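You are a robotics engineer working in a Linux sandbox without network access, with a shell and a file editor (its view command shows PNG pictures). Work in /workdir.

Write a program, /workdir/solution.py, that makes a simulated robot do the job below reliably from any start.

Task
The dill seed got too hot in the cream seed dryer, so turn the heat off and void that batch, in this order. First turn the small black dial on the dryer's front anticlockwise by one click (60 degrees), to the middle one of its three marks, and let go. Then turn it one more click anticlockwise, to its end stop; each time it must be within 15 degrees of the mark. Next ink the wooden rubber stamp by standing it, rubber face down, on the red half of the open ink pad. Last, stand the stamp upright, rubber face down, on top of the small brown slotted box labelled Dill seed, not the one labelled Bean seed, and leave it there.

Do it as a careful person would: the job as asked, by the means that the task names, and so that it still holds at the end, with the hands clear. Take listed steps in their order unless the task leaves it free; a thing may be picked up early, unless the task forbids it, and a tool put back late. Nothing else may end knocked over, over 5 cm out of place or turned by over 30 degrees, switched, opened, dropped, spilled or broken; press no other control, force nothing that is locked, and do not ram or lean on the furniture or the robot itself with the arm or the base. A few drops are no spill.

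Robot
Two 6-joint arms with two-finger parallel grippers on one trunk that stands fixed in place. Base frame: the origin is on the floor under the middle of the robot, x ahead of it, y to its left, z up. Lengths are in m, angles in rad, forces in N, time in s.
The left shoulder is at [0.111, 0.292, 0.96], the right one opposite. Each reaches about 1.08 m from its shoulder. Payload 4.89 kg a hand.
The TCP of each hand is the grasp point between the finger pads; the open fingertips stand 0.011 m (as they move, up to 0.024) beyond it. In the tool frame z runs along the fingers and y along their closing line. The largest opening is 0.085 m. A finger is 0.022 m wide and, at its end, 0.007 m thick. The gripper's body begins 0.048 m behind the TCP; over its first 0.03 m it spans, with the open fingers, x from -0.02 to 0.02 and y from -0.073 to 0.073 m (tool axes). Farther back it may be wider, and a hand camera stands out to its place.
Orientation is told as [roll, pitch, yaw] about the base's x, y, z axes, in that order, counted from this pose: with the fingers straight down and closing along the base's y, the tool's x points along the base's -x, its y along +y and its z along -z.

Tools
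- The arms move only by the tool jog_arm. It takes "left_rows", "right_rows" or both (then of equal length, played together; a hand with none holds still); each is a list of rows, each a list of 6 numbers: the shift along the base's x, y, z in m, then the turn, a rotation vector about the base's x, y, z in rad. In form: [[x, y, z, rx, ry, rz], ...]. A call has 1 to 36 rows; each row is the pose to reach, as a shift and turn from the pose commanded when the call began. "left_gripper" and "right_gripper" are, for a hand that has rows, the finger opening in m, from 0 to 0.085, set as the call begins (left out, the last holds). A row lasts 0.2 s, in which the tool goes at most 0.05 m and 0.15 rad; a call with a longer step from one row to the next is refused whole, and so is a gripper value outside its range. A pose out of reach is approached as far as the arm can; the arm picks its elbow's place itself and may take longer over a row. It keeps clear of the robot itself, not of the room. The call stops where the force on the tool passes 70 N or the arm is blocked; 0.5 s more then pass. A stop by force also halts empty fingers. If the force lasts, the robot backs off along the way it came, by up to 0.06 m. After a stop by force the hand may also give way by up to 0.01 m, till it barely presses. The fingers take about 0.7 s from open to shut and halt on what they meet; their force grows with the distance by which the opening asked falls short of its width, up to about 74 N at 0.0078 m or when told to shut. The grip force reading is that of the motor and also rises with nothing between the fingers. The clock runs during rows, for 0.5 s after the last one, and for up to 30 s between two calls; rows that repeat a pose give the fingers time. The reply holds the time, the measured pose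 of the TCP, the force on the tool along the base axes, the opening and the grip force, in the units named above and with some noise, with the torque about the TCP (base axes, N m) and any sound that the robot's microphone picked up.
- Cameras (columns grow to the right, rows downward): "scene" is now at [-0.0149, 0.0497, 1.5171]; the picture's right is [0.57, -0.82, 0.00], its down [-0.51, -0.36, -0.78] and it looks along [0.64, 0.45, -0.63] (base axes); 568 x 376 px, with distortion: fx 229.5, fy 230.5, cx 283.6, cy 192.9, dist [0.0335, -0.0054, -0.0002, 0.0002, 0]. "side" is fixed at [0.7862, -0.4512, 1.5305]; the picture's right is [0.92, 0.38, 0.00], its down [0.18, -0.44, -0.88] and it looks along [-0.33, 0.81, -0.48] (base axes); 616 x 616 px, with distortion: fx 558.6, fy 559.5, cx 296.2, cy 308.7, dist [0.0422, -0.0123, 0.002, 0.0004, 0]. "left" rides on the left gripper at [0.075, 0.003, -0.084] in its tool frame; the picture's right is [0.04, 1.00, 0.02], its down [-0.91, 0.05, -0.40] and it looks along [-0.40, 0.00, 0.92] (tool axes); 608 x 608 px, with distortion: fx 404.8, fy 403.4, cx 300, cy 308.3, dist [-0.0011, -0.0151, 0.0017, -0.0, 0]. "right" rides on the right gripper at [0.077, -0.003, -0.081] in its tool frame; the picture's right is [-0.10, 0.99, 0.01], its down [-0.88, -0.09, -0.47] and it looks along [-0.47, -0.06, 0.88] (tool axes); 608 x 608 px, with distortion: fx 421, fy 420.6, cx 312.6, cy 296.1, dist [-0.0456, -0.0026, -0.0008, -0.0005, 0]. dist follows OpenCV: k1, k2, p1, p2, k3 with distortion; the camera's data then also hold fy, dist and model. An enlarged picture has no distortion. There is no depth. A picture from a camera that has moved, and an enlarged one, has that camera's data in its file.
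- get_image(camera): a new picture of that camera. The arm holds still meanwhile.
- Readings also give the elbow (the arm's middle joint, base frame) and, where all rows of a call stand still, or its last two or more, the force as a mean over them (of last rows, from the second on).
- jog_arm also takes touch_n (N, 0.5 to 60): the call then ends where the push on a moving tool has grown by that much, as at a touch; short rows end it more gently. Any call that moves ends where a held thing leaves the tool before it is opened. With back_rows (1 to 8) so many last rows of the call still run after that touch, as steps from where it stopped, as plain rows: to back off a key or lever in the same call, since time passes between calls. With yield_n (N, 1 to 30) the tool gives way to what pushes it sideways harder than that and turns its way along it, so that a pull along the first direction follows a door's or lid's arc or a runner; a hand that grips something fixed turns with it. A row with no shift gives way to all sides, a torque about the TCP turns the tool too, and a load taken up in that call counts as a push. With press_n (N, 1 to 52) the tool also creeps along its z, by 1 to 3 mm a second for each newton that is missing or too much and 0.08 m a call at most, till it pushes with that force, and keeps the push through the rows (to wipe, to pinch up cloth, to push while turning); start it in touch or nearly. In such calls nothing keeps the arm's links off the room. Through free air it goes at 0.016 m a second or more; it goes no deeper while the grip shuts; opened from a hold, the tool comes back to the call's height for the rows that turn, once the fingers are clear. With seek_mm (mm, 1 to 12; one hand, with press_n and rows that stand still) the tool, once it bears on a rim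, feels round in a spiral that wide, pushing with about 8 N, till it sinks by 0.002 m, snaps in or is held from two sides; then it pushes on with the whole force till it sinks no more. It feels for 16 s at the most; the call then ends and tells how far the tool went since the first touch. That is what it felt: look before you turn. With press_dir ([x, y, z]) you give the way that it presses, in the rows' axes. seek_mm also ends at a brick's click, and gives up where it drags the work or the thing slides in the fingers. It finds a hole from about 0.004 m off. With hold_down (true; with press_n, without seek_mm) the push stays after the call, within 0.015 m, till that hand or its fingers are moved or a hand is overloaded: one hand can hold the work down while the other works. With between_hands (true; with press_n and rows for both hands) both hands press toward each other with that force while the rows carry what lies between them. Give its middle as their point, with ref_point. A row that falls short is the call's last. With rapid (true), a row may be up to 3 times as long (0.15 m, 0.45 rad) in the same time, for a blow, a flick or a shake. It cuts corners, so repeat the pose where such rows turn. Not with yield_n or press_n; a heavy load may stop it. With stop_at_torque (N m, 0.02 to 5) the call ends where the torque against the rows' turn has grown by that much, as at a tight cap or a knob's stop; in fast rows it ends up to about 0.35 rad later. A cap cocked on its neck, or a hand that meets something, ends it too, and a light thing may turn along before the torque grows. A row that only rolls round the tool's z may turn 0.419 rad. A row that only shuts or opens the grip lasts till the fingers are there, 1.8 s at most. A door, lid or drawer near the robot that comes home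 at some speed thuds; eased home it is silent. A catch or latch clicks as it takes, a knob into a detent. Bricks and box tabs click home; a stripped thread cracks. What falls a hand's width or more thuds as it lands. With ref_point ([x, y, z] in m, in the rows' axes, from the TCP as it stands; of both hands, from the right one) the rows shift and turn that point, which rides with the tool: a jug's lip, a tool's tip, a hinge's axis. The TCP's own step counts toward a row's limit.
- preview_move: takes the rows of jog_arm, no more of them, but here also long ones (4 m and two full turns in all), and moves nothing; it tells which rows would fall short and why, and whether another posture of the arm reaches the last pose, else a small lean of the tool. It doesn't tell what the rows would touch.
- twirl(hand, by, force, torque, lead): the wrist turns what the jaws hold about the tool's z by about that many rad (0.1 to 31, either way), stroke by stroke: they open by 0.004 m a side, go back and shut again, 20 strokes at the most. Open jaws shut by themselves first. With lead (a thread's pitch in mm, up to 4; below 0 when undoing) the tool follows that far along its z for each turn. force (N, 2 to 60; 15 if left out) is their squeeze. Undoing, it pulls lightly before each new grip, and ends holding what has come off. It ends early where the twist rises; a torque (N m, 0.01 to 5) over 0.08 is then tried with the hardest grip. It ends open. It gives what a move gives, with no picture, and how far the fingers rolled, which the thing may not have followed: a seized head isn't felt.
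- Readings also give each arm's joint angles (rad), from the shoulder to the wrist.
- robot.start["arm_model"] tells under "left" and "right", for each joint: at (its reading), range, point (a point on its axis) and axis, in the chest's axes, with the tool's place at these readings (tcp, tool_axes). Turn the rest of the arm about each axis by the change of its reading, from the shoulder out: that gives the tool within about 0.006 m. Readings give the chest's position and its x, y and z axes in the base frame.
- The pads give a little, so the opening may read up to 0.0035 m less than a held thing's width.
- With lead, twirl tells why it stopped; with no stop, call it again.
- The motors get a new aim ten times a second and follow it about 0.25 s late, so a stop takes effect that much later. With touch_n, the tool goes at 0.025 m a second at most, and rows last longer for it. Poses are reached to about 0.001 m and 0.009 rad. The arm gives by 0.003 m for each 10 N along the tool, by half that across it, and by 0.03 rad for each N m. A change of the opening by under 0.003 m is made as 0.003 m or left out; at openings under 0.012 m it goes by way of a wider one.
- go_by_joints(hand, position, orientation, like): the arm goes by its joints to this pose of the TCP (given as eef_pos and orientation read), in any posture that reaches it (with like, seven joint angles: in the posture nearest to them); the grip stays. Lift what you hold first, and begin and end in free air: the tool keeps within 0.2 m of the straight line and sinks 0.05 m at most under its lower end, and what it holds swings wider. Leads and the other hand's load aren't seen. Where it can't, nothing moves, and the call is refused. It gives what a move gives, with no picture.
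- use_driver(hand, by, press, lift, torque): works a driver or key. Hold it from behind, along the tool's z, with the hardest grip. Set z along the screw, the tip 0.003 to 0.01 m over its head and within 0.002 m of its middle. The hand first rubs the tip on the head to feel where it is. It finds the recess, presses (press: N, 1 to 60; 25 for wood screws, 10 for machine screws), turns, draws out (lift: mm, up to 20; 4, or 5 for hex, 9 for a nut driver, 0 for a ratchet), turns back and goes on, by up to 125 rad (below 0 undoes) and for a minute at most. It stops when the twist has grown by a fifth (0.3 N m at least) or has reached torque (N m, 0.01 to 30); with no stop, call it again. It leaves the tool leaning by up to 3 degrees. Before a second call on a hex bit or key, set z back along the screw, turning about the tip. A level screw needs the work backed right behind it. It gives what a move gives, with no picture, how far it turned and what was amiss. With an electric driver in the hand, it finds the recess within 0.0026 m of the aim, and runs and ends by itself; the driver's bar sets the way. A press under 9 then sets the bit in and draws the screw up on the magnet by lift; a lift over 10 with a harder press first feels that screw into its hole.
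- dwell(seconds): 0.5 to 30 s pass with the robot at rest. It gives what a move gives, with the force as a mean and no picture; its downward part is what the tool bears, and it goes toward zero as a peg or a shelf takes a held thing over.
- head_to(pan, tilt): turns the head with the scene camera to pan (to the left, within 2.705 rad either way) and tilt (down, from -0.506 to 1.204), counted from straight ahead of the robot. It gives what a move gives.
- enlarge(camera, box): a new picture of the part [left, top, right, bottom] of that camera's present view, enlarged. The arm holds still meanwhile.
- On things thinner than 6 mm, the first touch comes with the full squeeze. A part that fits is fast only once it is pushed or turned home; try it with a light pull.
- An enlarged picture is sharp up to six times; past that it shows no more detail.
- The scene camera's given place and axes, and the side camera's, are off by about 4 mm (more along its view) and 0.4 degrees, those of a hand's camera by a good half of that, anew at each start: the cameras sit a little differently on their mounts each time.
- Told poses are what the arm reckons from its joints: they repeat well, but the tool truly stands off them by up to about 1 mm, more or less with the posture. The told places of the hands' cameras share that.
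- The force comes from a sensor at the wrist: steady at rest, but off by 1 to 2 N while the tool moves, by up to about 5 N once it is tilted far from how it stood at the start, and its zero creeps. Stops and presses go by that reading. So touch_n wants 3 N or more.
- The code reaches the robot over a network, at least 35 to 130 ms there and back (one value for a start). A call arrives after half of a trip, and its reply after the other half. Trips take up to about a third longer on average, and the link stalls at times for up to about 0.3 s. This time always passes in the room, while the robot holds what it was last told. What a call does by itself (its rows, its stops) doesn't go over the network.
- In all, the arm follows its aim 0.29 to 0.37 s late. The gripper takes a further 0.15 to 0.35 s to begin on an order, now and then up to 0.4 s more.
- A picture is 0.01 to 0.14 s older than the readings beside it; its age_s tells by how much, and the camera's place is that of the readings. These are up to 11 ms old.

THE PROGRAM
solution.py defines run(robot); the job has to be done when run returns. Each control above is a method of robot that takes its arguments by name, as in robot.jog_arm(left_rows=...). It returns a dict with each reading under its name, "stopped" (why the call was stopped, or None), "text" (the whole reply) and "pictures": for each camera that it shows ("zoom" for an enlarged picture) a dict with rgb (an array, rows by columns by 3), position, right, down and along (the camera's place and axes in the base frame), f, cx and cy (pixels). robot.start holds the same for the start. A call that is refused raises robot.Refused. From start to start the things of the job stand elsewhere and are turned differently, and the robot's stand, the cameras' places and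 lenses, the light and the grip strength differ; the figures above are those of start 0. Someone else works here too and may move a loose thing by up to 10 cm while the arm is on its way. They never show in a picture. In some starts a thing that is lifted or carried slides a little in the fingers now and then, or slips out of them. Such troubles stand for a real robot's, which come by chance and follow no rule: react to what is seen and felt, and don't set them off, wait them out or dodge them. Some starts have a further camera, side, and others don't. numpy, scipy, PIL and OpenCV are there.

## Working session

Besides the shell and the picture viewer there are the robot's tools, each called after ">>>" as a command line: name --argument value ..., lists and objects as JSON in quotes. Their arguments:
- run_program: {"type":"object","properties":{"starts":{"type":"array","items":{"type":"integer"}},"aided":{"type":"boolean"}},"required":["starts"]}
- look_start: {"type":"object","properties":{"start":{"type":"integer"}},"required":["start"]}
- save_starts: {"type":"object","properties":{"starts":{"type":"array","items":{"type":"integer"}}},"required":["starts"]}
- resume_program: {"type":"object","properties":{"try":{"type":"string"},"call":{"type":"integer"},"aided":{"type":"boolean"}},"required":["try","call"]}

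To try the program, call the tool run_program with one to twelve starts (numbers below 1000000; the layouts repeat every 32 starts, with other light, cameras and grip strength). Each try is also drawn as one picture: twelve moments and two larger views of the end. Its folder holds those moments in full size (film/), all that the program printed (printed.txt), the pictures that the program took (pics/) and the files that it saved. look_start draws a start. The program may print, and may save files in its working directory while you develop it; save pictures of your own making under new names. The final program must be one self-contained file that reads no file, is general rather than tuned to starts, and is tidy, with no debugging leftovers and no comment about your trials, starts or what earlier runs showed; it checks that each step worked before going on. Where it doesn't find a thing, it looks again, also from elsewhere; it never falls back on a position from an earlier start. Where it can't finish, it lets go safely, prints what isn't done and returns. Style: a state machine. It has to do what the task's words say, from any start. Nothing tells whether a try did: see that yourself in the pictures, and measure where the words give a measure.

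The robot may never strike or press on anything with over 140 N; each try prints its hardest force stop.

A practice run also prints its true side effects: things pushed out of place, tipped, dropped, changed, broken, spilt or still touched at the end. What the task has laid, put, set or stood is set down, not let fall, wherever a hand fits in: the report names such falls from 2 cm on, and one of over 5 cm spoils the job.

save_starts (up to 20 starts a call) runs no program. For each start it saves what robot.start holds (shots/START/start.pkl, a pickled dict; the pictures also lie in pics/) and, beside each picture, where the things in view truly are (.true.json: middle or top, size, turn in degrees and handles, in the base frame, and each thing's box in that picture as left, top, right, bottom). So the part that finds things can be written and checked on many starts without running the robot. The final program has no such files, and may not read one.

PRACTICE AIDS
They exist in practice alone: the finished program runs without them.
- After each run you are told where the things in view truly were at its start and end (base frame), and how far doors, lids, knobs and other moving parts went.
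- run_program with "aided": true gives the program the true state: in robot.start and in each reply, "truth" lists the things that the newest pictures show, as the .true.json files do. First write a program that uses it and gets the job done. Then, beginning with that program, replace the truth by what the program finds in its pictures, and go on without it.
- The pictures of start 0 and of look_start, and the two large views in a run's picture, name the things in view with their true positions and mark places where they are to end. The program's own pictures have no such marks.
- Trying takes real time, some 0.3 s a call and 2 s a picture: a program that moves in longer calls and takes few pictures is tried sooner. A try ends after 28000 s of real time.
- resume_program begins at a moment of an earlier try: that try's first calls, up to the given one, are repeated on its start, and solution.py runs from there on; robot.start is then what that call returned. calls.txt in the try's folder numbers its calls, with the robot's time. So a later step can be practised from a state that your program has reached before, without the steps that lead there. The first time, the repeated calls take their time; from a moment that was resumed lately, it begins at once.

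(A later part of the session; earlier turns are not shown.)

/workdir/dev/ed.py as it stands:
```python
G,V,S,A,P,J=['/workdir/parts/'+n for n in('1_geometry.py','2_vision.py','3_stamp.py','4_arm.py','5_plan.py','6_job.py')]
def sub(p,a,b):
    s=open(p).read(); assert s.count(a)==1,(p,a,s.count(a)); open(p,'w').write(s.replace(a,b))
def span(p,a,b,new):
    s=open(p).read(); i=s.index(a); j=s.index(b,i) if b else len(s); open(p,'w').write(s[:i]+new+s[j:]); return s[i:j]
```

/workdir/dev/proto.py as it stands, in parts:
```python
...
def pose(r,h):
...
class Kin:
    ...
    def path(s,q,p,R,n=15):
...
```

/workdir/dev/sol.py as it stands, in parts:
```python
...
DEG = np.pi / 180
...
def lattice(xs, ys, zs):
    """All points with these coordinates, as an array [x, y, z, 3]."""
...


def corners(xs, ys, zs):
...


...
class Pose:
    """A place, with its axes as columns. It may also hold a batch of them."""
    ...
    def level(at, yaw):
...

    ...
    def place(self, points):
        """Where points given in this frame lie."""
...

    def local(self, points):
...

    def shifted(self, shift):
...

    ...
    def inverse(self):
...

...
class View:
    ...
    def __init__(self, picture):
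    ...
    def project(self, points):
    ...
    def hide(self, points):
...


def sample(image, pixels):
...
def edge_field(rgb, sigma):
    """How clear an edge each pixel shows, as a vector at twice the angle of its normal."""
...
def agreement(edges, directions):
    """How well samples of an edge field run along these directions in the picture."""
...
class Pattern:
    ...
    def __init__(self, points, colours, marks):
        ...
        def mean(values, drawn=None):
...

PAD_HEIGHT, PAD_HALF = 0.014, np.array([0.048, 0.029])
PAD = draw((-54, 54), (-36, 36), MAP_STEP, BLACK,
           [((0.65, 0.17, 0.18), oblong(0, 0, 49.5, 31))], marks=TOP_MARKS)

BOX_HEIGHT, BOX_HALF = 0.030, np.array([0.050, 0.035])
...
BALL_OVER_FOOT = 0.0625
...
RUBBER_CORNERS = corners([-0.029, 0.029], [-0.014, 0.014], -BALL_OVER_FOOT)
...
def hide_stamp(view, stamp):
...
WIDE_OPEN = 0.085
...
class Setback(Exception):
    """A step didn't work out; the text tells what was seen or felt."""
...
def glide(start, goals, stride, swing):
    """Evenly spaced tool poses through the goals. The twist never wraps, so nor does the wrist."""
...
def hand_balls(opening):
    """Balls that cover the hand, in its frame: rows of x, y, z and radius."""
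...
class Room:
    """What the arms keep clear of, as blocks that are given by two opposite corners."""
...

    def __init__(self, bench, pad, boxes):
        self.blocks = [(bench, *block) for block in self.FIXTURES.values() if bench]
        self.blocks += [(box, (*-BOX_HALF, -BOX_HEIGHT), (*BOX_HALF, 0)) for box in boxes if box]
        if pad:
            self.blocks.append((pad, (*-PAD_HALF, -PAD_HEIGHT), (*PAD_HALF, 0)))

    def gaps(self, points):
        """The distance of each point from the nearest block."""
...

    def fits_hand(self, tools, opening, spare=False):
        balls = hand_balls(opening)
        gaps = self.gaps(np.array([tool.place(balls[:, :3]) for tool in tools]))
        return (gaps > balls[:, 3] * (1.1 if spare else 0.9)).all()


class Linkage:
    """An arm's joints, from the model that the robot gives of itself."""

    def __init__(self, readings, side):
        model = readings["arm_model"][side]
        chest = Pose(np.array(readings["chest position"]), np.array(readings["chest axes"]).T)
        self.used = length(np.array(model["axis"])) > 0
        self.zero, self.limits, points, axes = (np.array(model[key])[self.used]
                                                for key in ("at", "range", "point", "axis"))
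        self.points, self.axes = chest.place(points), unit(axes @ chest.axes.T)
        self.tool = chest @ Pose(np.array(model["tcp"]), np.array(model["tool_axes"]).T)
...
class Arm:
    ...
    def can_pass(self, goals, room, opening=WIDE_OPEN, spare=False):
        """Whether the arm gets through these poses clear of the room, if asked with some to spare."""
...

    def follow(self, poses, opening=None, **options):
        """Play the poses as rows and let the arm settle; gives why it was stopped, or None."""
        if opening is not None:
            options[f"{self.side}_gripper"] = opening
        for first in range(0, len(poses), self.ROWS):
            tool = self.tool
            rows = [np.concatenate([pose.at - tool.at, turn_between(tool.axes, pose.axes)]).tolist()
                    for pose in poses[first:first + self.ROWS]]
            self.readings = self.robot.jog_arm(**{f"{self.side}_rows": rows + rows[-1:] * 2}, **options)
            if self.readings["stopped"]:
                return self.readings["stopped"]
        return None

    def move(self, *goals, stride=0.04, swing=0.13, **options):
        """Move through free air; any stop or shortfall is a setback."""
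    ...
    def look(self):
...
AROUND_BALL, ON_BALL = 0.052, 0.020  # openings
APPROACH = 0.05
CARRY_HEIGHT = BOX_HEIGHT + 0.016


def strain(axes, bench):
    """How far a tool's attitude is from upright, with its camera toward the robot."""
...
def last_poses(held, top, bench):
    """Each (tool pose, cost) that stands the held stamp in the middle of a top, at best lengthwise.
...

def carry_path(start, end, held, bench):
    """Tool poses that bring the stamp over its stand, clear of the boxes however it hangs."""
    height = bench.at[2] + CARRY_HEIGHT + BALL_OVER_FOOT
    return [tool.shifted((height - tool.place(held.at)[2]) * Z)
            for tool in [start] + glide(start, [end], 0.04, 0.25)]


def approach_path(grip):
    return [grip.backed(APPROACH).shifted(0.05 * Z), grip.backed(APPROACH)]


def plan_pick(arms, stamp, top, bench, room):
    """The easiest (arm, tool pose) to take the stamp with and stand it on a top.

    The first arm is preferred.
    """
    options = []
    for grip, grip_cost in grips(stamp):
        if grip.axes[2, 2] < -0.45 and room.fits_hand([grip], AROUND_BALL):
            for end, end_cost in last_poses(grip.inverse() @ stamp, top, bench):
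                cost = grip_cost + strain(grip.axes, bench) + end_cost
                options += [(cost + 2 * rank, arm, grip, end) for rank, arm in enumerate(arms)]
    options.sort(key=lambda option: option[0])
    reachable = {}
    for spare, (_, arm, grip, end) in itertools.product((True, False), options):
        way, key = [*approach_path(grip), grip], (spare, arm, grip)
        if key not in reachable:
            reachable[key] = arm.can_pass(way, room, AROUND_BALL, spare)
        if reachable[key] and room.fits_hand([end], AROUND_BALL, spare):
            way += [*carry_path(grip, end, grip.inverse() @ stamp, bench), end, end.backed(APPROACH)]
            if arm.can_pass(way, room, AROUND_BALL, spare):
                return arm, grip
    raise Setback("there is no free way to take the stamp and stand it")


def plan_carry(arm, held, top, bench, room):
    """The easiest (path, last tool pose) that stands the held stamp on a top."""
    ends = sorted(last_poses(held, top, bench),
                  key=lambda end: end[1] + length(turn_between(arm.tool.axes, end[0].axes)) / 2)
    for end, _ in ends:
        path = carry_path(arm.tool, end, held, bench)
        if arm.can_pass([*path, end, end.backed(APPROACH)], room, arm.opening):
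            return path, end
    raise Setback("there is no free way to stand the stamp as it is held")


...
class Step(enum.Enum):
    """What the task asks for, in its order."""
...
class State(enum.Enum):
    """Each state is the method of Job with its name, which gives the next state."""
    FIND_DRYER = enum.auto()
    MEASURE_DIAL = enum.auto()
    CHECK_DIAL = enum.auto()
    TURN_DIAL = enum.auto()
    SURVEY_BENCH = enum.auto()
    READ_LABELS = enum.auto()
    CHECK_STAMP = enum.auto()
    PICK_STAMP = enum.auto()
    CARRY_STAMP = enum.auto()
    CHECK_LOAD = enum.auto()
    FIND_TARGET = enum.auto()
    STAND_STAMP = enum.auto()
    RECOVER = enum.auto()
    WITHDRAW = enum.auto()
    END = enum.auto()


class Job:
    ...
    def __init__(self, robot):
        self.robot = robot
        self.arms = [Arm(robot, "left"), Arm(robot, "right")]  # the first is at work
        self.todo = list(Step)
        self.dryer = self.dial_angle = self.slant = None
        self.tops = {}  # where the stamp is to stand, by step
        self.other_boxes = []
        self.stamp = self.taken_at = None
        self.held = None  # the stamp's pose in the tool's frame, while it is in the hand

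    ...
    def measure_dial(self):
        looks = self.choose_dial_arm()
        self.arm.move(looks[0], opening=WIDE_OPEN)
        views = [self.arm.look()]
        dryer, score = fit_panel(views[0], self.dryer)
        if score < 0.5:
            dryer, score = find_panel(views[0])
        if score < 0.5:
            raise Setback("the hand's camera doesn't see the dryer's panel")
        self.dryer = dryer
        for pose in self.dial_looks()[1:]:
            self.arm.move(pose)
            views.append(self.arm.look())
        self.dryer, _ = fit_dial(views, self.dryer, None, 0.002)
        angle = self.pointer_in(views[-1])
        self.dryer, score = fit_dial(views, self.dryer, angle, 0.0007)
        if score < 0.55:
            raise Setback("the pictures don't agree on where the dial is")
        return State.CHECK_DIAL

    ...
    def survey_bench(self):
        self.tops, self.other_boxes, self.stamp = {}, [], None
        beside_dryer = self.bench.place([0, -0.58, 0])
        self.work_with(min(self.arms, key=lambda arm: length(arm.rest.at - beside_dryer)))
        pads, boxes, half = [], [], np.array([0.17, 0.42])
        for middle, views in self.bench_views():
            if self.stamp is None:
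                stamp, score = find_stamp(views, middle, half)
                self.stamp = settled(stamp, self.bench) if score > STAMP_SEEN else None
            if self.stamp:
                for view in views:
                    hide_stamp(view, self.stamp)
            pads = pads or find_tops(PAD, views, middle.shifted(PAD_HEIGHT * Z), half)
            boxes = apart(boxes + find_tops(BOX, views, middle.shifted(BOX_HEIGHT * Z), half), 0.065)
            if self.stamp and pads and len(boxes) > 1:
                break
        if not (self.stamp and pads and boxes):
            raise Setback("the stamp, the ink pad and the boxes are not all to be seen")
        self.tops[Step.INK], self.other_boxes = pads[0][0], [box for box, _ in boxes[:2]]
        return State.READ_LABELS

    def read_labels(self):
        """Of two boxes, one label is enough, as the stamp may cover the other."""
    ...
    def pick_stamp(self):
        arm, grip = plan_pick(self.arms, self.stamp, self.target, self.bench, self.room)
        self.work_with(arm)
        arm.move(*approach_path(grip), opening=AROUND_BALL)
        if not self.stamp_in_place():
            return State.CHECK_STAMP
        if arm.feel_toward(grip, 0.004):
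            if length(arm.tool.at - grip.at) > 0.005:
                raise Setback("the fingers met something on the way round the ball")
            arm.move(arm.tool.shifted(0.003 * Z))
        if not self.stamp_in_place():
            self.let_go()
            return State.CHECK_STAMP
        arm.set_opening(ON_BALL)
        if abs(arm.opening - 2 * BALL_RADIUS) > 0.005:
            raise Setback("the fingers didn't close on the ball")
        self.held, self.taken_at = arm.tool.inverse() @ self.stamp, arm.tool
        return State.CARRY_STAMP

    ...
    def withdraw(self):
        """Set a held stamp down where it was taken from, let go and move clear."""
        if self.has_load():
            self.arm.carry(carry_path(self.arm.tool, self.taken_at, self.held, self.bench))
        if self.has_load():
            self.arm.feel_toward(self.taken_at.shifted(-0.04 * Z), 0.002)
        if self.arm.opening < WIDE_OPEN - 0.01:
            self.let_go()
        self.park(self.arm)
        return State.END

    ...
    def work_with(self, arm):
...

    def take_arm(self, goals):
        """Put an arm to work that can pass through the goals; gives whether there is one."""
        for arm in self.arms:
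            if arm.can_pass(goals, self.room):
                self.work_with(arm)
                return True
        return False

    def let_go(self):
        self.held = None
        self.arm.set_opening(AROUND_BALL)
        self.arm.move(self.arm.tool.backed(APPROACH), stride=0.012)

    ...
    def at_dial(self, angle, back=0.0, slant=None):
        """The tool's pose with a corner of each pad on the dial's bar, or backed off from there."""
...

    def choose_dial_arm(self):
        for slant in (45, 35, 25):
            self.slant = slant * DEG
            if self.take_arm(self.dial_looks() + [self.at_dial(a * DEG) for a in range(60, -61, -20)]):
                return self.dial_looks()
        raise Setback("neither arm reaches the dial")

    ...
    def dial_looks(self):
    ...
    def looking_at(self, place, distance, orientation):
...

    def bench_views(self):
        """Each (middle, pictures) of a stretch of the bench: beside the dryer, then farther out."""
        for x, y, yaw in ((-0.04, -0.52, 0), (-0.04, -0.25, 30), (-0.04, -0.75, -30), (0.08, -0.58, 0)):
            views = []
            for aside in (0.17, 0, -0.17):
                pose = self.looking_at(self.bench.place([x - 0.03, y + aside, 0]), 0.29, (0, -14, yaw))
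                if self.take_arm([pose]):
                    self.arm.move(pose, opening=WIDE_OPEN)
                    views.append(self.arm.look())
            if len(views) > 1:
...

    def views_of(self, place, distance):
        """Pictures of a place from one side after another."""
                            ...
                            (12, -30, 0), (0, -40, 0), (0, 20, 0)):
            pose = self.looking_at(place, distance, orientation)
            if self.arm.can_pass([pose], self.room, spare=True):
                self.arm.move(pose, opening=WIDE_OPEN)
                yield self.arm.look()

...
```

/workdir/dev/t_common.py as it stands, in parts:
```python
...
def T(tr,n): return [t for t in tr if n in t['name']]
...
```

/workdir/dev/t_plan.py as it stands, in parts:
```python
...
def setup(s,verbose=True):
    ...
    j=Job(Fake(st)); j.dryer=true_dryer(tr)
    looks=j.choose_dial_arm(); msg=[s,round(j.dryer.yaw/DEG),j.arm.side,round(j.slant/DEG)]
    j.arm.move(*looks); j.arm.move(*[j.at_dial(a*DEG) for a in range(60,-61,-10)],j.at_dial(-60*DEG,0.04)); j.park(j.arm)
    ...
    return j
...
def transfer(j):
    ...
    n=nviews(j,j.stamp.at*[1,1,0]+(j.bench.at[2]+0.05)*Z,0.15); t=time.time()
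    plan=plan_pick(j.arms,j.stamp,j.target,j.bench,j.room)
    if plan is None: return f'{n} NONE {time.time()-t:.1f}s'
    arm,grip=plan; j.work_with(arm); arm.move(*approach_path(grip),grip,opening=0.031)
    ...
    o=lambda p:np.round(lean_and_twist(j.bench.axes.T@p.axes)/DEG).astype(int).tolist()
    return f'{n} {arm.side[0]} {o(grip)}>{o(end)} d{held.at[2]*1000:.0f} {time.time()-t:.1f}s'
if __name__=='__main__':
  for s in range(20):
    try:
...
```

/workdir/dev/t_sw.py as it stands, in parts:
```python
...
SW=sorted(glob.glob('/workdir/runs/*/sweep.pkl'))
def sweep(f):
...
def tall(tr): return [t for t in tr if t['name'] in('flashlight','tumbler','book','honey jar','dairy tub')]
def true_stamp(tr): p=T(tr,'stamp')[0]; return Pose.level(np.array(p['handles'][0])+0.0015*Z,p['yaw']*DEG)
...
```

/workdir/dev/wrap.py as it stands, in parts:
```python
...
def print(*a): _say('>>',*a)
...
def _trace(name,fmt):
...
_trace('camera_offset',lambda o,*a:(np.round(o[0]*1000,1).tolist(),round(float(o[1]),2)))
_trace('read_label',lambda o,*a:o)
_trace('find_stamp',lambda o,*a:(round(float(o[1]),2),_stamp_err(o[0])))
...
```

View /workdir/pics/up.png

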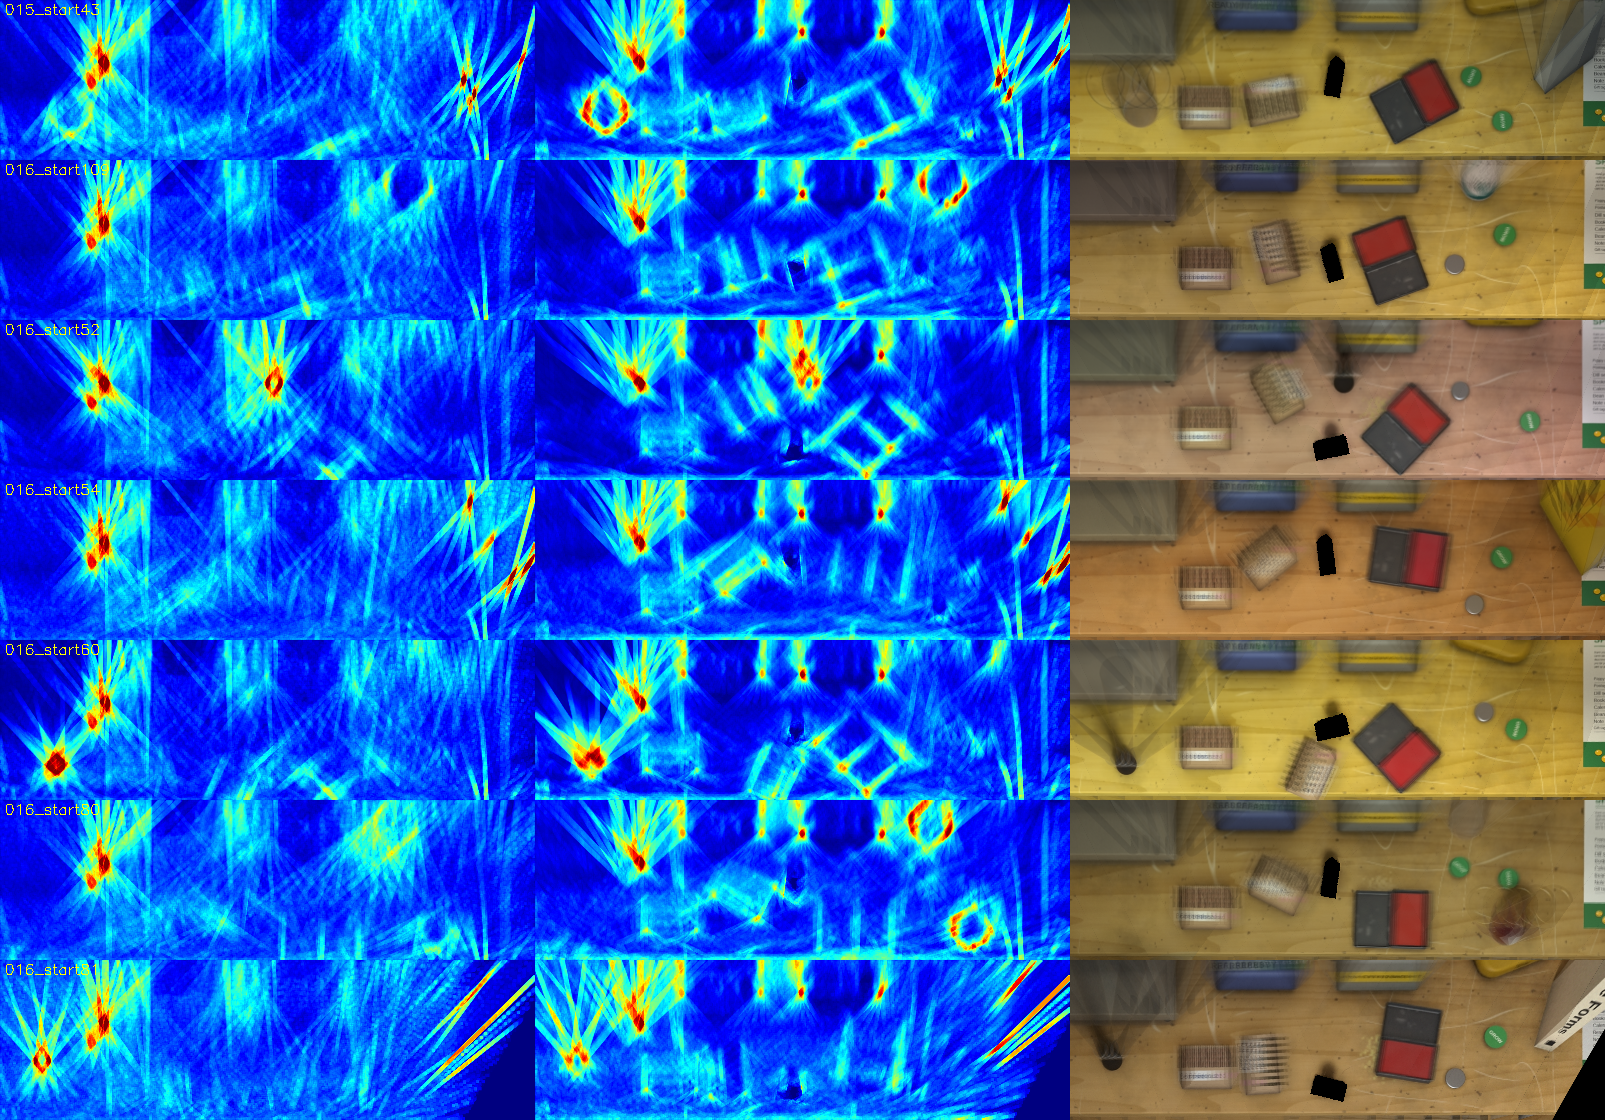

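```bash
cd /workdir && cp -r parts dev/parts_run012 && cd dev && python3 - <<'EOF'
from ed import *
# --- vision
s=open(V).read().rstrip('\n')
open(V,'w').write(s+'''


def hide_block(view, top, half, height):
    view.hide(top.place(corners(*np.outer(half + 0.008, [-1, 1]), [-height, 0])))


# ------------------------------------------------------------------ bystanders

# For low and tall things: the heights at which to look for their sides, and the height to allow.
BYSTANDER_KINDS = ((np.linspace(0.015, 0.085, 15), 0.125), (np.linspace(0.06, 0.17, 15), 0.24))
BYSTANDER_SEEN, BYSTANDER_MARGIN = 0.55, 0.012


def upright_scores(views, feet, heights):
    """How well the views agree that an upright edge stands on each of a 2-D array of points."""
    on_edges, coverage = 0, 1
    for view in views:
        in_sight = cv2.erode(view.open, np.ones((5, 5)))
        field = edge_field(view.rgb, 1.2) * in_sight[..., None]
        levels = [view.project(feet + height * Z) for height in heights]
        along = [agreement(sample(field, level), levels[1] - levels[0]) / 0.6 for level in levels]
        on_edges += cv2.dilate(np.clip(along, 0, 1).mean(0), np.ones((3, 3)))
        coverage += np.mean([sample(in_sight, level) for level in levels], 0)
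    return on_edges / coverage


def find_bystanders(views, room, span):
    """Blocks, as two corners in the bench's frame, round what else stands on a span of the bench."""
    feet = lattice(np.arange(-0.18, 0.16, 0.002), np.arange(*span, 0.002), 0)[:, :, 0]
    blocks = []
    for heights, top in BYSTANDER_KINDS:
        unknown = room.gaps(room.bench.place(feet + heights.mean() * Z)) > 0.025
        edges = unknown & (upright_scores(views, room.bench.place(feet), heights) > BYSTANDER_SEEN)
        count, groups = cv2.connectedComponents(cv2.dilate(edges.astype(np.uint8), np.ones((25, 25))))
        for group in range(1, count):
            points = feet[edges & (groups == group)][:, :2]
            if len(points) >= 10:
                blocks.append(((*points.min(0) - BYSTANDER_MARGIN, 0),
                               (*points.max(0) + BYSTANDER_MARGIN, top)))
    return blocks


''')
sub(V,'''PAD_HEIGHT, PAD_HALF = 0.014, np.array([0.048, 0.029])
''','''PAD_HEIGHT, PAD_HALF = 0.014, np.array([0.048, 0.029])
PAD_WITH_LID_HALF = np.array([0.055, 0.11])  # the lid may lie on either side
''')
# --- arms
sub(A,'''    def __init__(self, bench, pad, boxes):
        self.blocks = [(bench, *block) for block in self.FIXTURES.values() if bench]
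''','''    def __init__(self, bench, pad, boxes, bystanders):
        self.bench = bench
        self.blocks = [(bench, *block) for block in [*self.FIXTURES.values(), *bystanders] if bench]
''')
span(A,'    def fits_hand(self','\n\nclass Linkage','''    def leeway(self, poses, balls):
        """The least gap, in their own radii, that some balls keep from the blocks at these poses."""
        return (self.gaps(np.array([pose.place(balls[:, :3]) for pose in poses])) / balls[:, 3]).min()

    def fits_hand(self, tools, opening, spare=False):
        return self.leeway(tools, hand_balls(opening)) > (1.1 if spare else 0.9)
''')
sub(A,'''    def follow(self, poses''','''    def way_to(self, goals, room, spare=False):
        """A free way to the first of some poses, from where the others can be reached; or None."""
        above = [pose.shifted(0.1 * Z) for pose in (self.tool, goals[0])]
        for detour in ([], above, [self.rest]):
            if self.can_pass(detour + goals, room, spare=spare):
                return detour + goals[:1]
        return None

    def follow(self, poses''')
# --- planning
span(P,'def carry_path(','def approach_path','''def carry_path(start, end, held, room):
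    """Tool poses that bring the stamp over its stand, clear of the boxes however it hangs.

    The path bows round what stands in its way, if it can without leaving the bench.
    """
    height = room.bench.at[2] + CARRY_HEIGHT + BALL_OVER_FOOT
    straight = [tool.shifted((height - tool.place(held.at)[2]) * Z)
                for tool in [start] + glide(start, [end], 0.03, 0.25)]
    bow = np.outer(np.sin(np.linspace(0, np.pi, len(straight))), room.bench.axes[:, 0])
    load = np.column_stack([held.place(RUBBER_CORNERS), np.full(4, 0.005)])
    balls = np.vstack([hand_balls(AROUND_BALL), load])

    def merit(path):
        overhang = max(BENCH_FRONT - room.bench.local([tool.at for tool in path])[:, 0].min(), 0)
        return round(min(room.leeway(path, balls), 1.3) - 4 * overhang, 1)

    return max(([tool.shifted(depth * aside) for tool, aside in zip(straight, bow)]
                for depth in (0, -0.03, 0.03, -0.06, 0.06, -0.1, 0.1, -0.14, 0.14)), key=merit)


''')
sub(P,'CARRY_HEIGHT = BOX_HEIGHT + 0.016\n','CARRY_HEIGHT = BOX_HEIGHT + 0.016\nBENCH_FRONT = -0.16\n')
sub(P,'def plan_pick(arms, stamp, top, bench, room):','def plan_pick(arms, stamp, top, room):')
sub(P,'last_poses(grip.inverse() @ stamp, top, bench)','last_poses(grip.inverse() @ stamp, top, room.bench)')
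sub(P,'strain(grip.axes, bench) + end_cost','strain(grip.axes, room.bench) + end_cost')
sub(P,'grip.inverse() @ stamp, bench), end','grip.inverse() @ stamp, room), end')
sub(P,'def plan_carry(arm, held, top, bench, room):','def plan_carry(arm, held, top, room):')
sub(P,'sorted(last_poses(held, top, bench),','sorted(last_poses(held, top, room.bench),')
sub(P,'carry_path(arm.tool, end, held, bench)','carry_path(arm.tool, end, held, room)')
# --- job
sub(J,'    READ_LABELS = enum.auto()\n','    SPOT_BYSTANDERS = enum.auto()\n    READ_LABELS = enum.auto()\n')
sub(J,'        self.other_boxes = []\n','        self.other_boxes, self.bystanders = [], []\n')
sub(J,'self.tops, self.other_boxes, self.stamp = {}, [], None','self.tops, self.other_boxes, self.bystanders, self.stamp = {}, [], [], None')
sub(J,'''        return State.READ_LABELS

''','''        return State.SPOT_BYSTANDERS

    def spot_bystanders(self):
        """Sweep high along the work to see what else stands there, before the hand goes low."""
        pad = self.tops[Step.INK]
        ys = self.bench.local([thing.at for thing in (pad, self.stamp, *self.other_boxes)])[:, 1]
        views = self.sweep(-0.04, np.arange(ys.min() - 0.13, ys.max() + 0.1, 0.08), 0)
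        if len(views) < 4:
            raise Setback("the hands can't get a good look along the bench")
        for view in views:
            hide_stamp(view, self.stamp)
            hide_block(view, pad, PAD_WITH_LID_HALF, PAD_HEIGHT)
            for box in self.other_boxes:
                hide_block(view, box, BOX_HALF, BOX_HEIGHT)
        self.bystanders = find_bystanders(views, self.room, (ys.min() - 0.22, ys.max() + 0.18))
        return State.READ_LABELS

''')
s=open(J).read().replace('self.target, self.bench, self.room)','self.target, self.room)'); open(J,'w').write(s)
sub(J,'self.taken_at, self.held, self.bench)','self.taken_at, self.held, self.room)')
span(J,'    def take_arm(self','    def let_go','''    def go_to(self, goals):
        """Bring an arm that reaches all these poses to the first; gives whether there is one."""
        for arm in self.arms:
            way = arm.way_to(goals, self.room)
            if way:
                self.work_with(arm)
                arm.move(*way, opening=WIDE_OPEN)
                return True
        return False

''')
span(J,'    def choose_dial_arm(self','    # ---','''    def go_to_dial(self):
        for slant in (45, 35, 25):
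            self.slant = slant * DEG
            if self.go_to(self.dial_looks() + [self.at_dial(a * DEG) for a in range(60, -61, -20)]):
                return
        raise Setback("neither arm reaches the dial")

''')
sub(J,'''        looks = self.choose_dial_arm()
        self.arm.move(looks[0], opening=WIDE_OPEN)
''','''        self.go_to_dial()
''')
span(J,'    def bench_views(self','    def views_of','''    def sweep(self, x, ys, yaw):
        """Pictures from high over these points of the bench."""
        poses = [self.looking_at(self.bench.place([x - 0.03, y, 0]), 0.29, (0, -14, yaw)) for y in ys]
        return [self.arm.look() for pose in poses if self.go_to([pose])]

    def bench_views(self):
        """Each (middle, pictures) of a stretch of the bench: beside the dryer, then farther out."""
        for x, y, yaw in ((-0.04, -0.52, 0), (-0.04, -0.25, 30), (-0.04, -0.75, -30), (0.08, -0.58, 0)):
            views = self.sweep(x, [y + 0.17, y, y - 0.17], yaw)
            if len(views) > 1:
                yield self.bench @ Pose.level([x, y, 0], 0), views

''')
sub(J,'''            pose = self.looking_at(place, distance, orientation)
            if self.arm.can_pass([pose], self.room, spare=True):
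                self.arm.move(pose, opening=WIDE_OPEN)
''','''            way = self.arm.way_to([self.looking_at(place, distance, orientation)], self.room, spare=True)
            if way:
                self.arm.move(*way, opening=WIDE_OPEN)
''')
# --- dev harness
p='t_plan.py'
sub(p,'looks=j.choose_dial_arm();','j.go_to_dial(); looks=j.dial_looks();')
sub(p,'j.target,j.bench,j.room)\n    if plan','j.target,j.room)\n    if plan'); sub(p,'j.target,j.bench,j.room)','j.target,j.room)')
sub(p,'for s in range(20):','for s in map(int,sys.argv[1:]) if sys.argv[1:] else range(32):')
sub(p,"d{held.at[2]*1000:.0f} {time","bow{np.ptp([j.bench.local(q.at)[0] for q in path]-np.linspace(*[j.bench.local(q.at)[0] for q in(path[0],path[-1])],len(path)))*1000:.0f} {time")
sub('wrap.py',"_trace('read_label'","_trace('find_bystanders',lambda o,v,*a:(len(v),np.round(np.array(o).reshape(-1,6)*1000).astype(int).tolist()))\n_trace('read_label'")
EOF
cat > t_by.py <<'EOF'
from t_sw import *
import sol
for f in SW:
    bench,vs,tr=sweep(f); name=f.split('/')[-2]
    p=[t for t in T(tr,'ink pad') if 'top' in t][0]; pad=Pose.level(p['top'],p['yaw']*DEG)
    boxes=[Pose.level(np.array(b['centre'])+0.015*Z,b['yaw']*DEG) for b in T(tr,'drying box')]
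    for v in vs.values():
        hide_stamp(v,true_stamp(tr)); hide_block(v,pad,PAD_WITH_LID_HALF,PAD_HEIGHT)
        for b in boxes: hide_block(v,b,BOX_HALF,BOX_HEIGHT)
    room=Room(bench,pad,boxes,[]); ys=bench.local([t.at for t in[pad,*boxes]])[:,1]
    print(name,[(t['name'],np.round(bench.local(t['centre'])[:2]*1000).astype(int).tolist()) for t in tall(tr)])
    show=lambda B:[f'x{a[0]*1000:.0f}..{b[0]*1000:.0f} y{a[1]*1000:.0f}..{b[1]*1000:.0f} h{b[2]*1000:.0f}' for a,b in B]
    print('   all ',show(find_bystanders(list(vs.values()),room,(-1.1,-0.05))))
    sub=[v for y,v in vs.items() if ys.min()-0.17<y<ys.max()+0.1]; t=time.time()
    print('   used',len(sub),show(find_bystanders(sub,room,(ys.min()-0.22,ys.max()+0.18))),f'{time.time()-t:.1f}s')
EOF
OMP_NUM_THREADS=1 python3 t_by.py & OMP_NUM_THREADS=1 python3 t_plan.py 1 7 20 21 22 25 27 28 30 31 59 91 > plan.txt; wait; cut -c1-170 plan.txt
```

```text
015_start43 [('tumbler', [-82, -194]), ('book', [2, -1036])]
   all  ['x-140..-40 y-248..-134 h125', 'x-76..26 y-1020..-960 h125', 'x-84..10 y-1016..-960 h240']
   used 8 ['x-138..-52 y-247..-135 h125', 'x-76..10 y-1003..-953 h125', 'x-92..6 y-1003..-945 h240'] 2.1s
016_start109 [('dairy tub', [92, -867])]
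   all  []
   used 7 [] 1.5s
016_start52 [('flashlight', [14, -599])]
   all  ['x-6..60 y-632..-558 h125', 'x-26..58 y-628..-570 h240']
   used 8 ['x-6..60 y-632..-558 h125', 'x-26..66 y-628..-570 h240'] 2.0s
016_start54 []
   all  ['x-82..26 y-1112..-1018 h125', 'x-92..26 y-1112..-1012 h240']
   used 8 [] 2.0s
016_start60 [('flashlight', [-112, -163])]
   all  ['x-146..-62 y-202..-118 h125', 'x-144..-68 y-198..-128 h240']
   used 8 ['x-146..-66 y-204..-134 h125', 'x-146..-68 y-208..-134 h240'] 1.9s
016_start80 [('honey jar', [-119, -922]), ('tumbler', [91, -842])]
   all  ['x-170..-78 y-976..-870 h125']
   used 8 ['x-170..-72 y-961..-871 h125'] 2.0s
016_start81 [('flashlight', [-62, -136]), ('book', [23, -1016])]
   all  ['x-80..-16 y-168..-100 h125', 'x-60..0 y-1020..-950 h125', 'x-98..-20 y-164..-106 h240', 'x-72..-34 y-974..-936 h240']
   used 7 [] 1.7sTraceback (most recent call last):
  File "/workdir/dev/t_plan.py", line 52, in <module>
    j=setup(s); j.todo=j.todo[2:]
  File "/workdir/dev/t_plan.py", line 25, in setup
    j.go_to_dial(); looks=j.dial_looks(); msg=[s,round(j.dryer.yaw/DEG),j.arm.side,round(j.slant/DEG)]
    ~~~~~~~~~~~~^^
  File "/workdir/dev/sol.py", line 1380, in go_to_dial
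    if self.go_to(self.dial_looks() + [self.at_dial(a * DEG) for a in range(60, -61, -20)]):
       ~~~~~~~~~~^^^^^^^^^^^^^^^^^^^^^^^^^^^^^^^^^^^^^^^^^^^^^^^^^^^^^^^^^^^^^^^^^^^^^^^^^^
  File "/workdir/dev/sol.py", line 1346, in go_to
    way = arm.way_to(goals, self.room)
                            ^^^^^^^^^
  File "/workdir/dev/sol.py", line 1310, in room
    return Room(self.bench, self.tops.get(Step.INK), [self.tops.get(Step.VOID), *self.other_boxes])
TypeError: Room.__init__() missing 1 required positional argument: 'bystanders'
```

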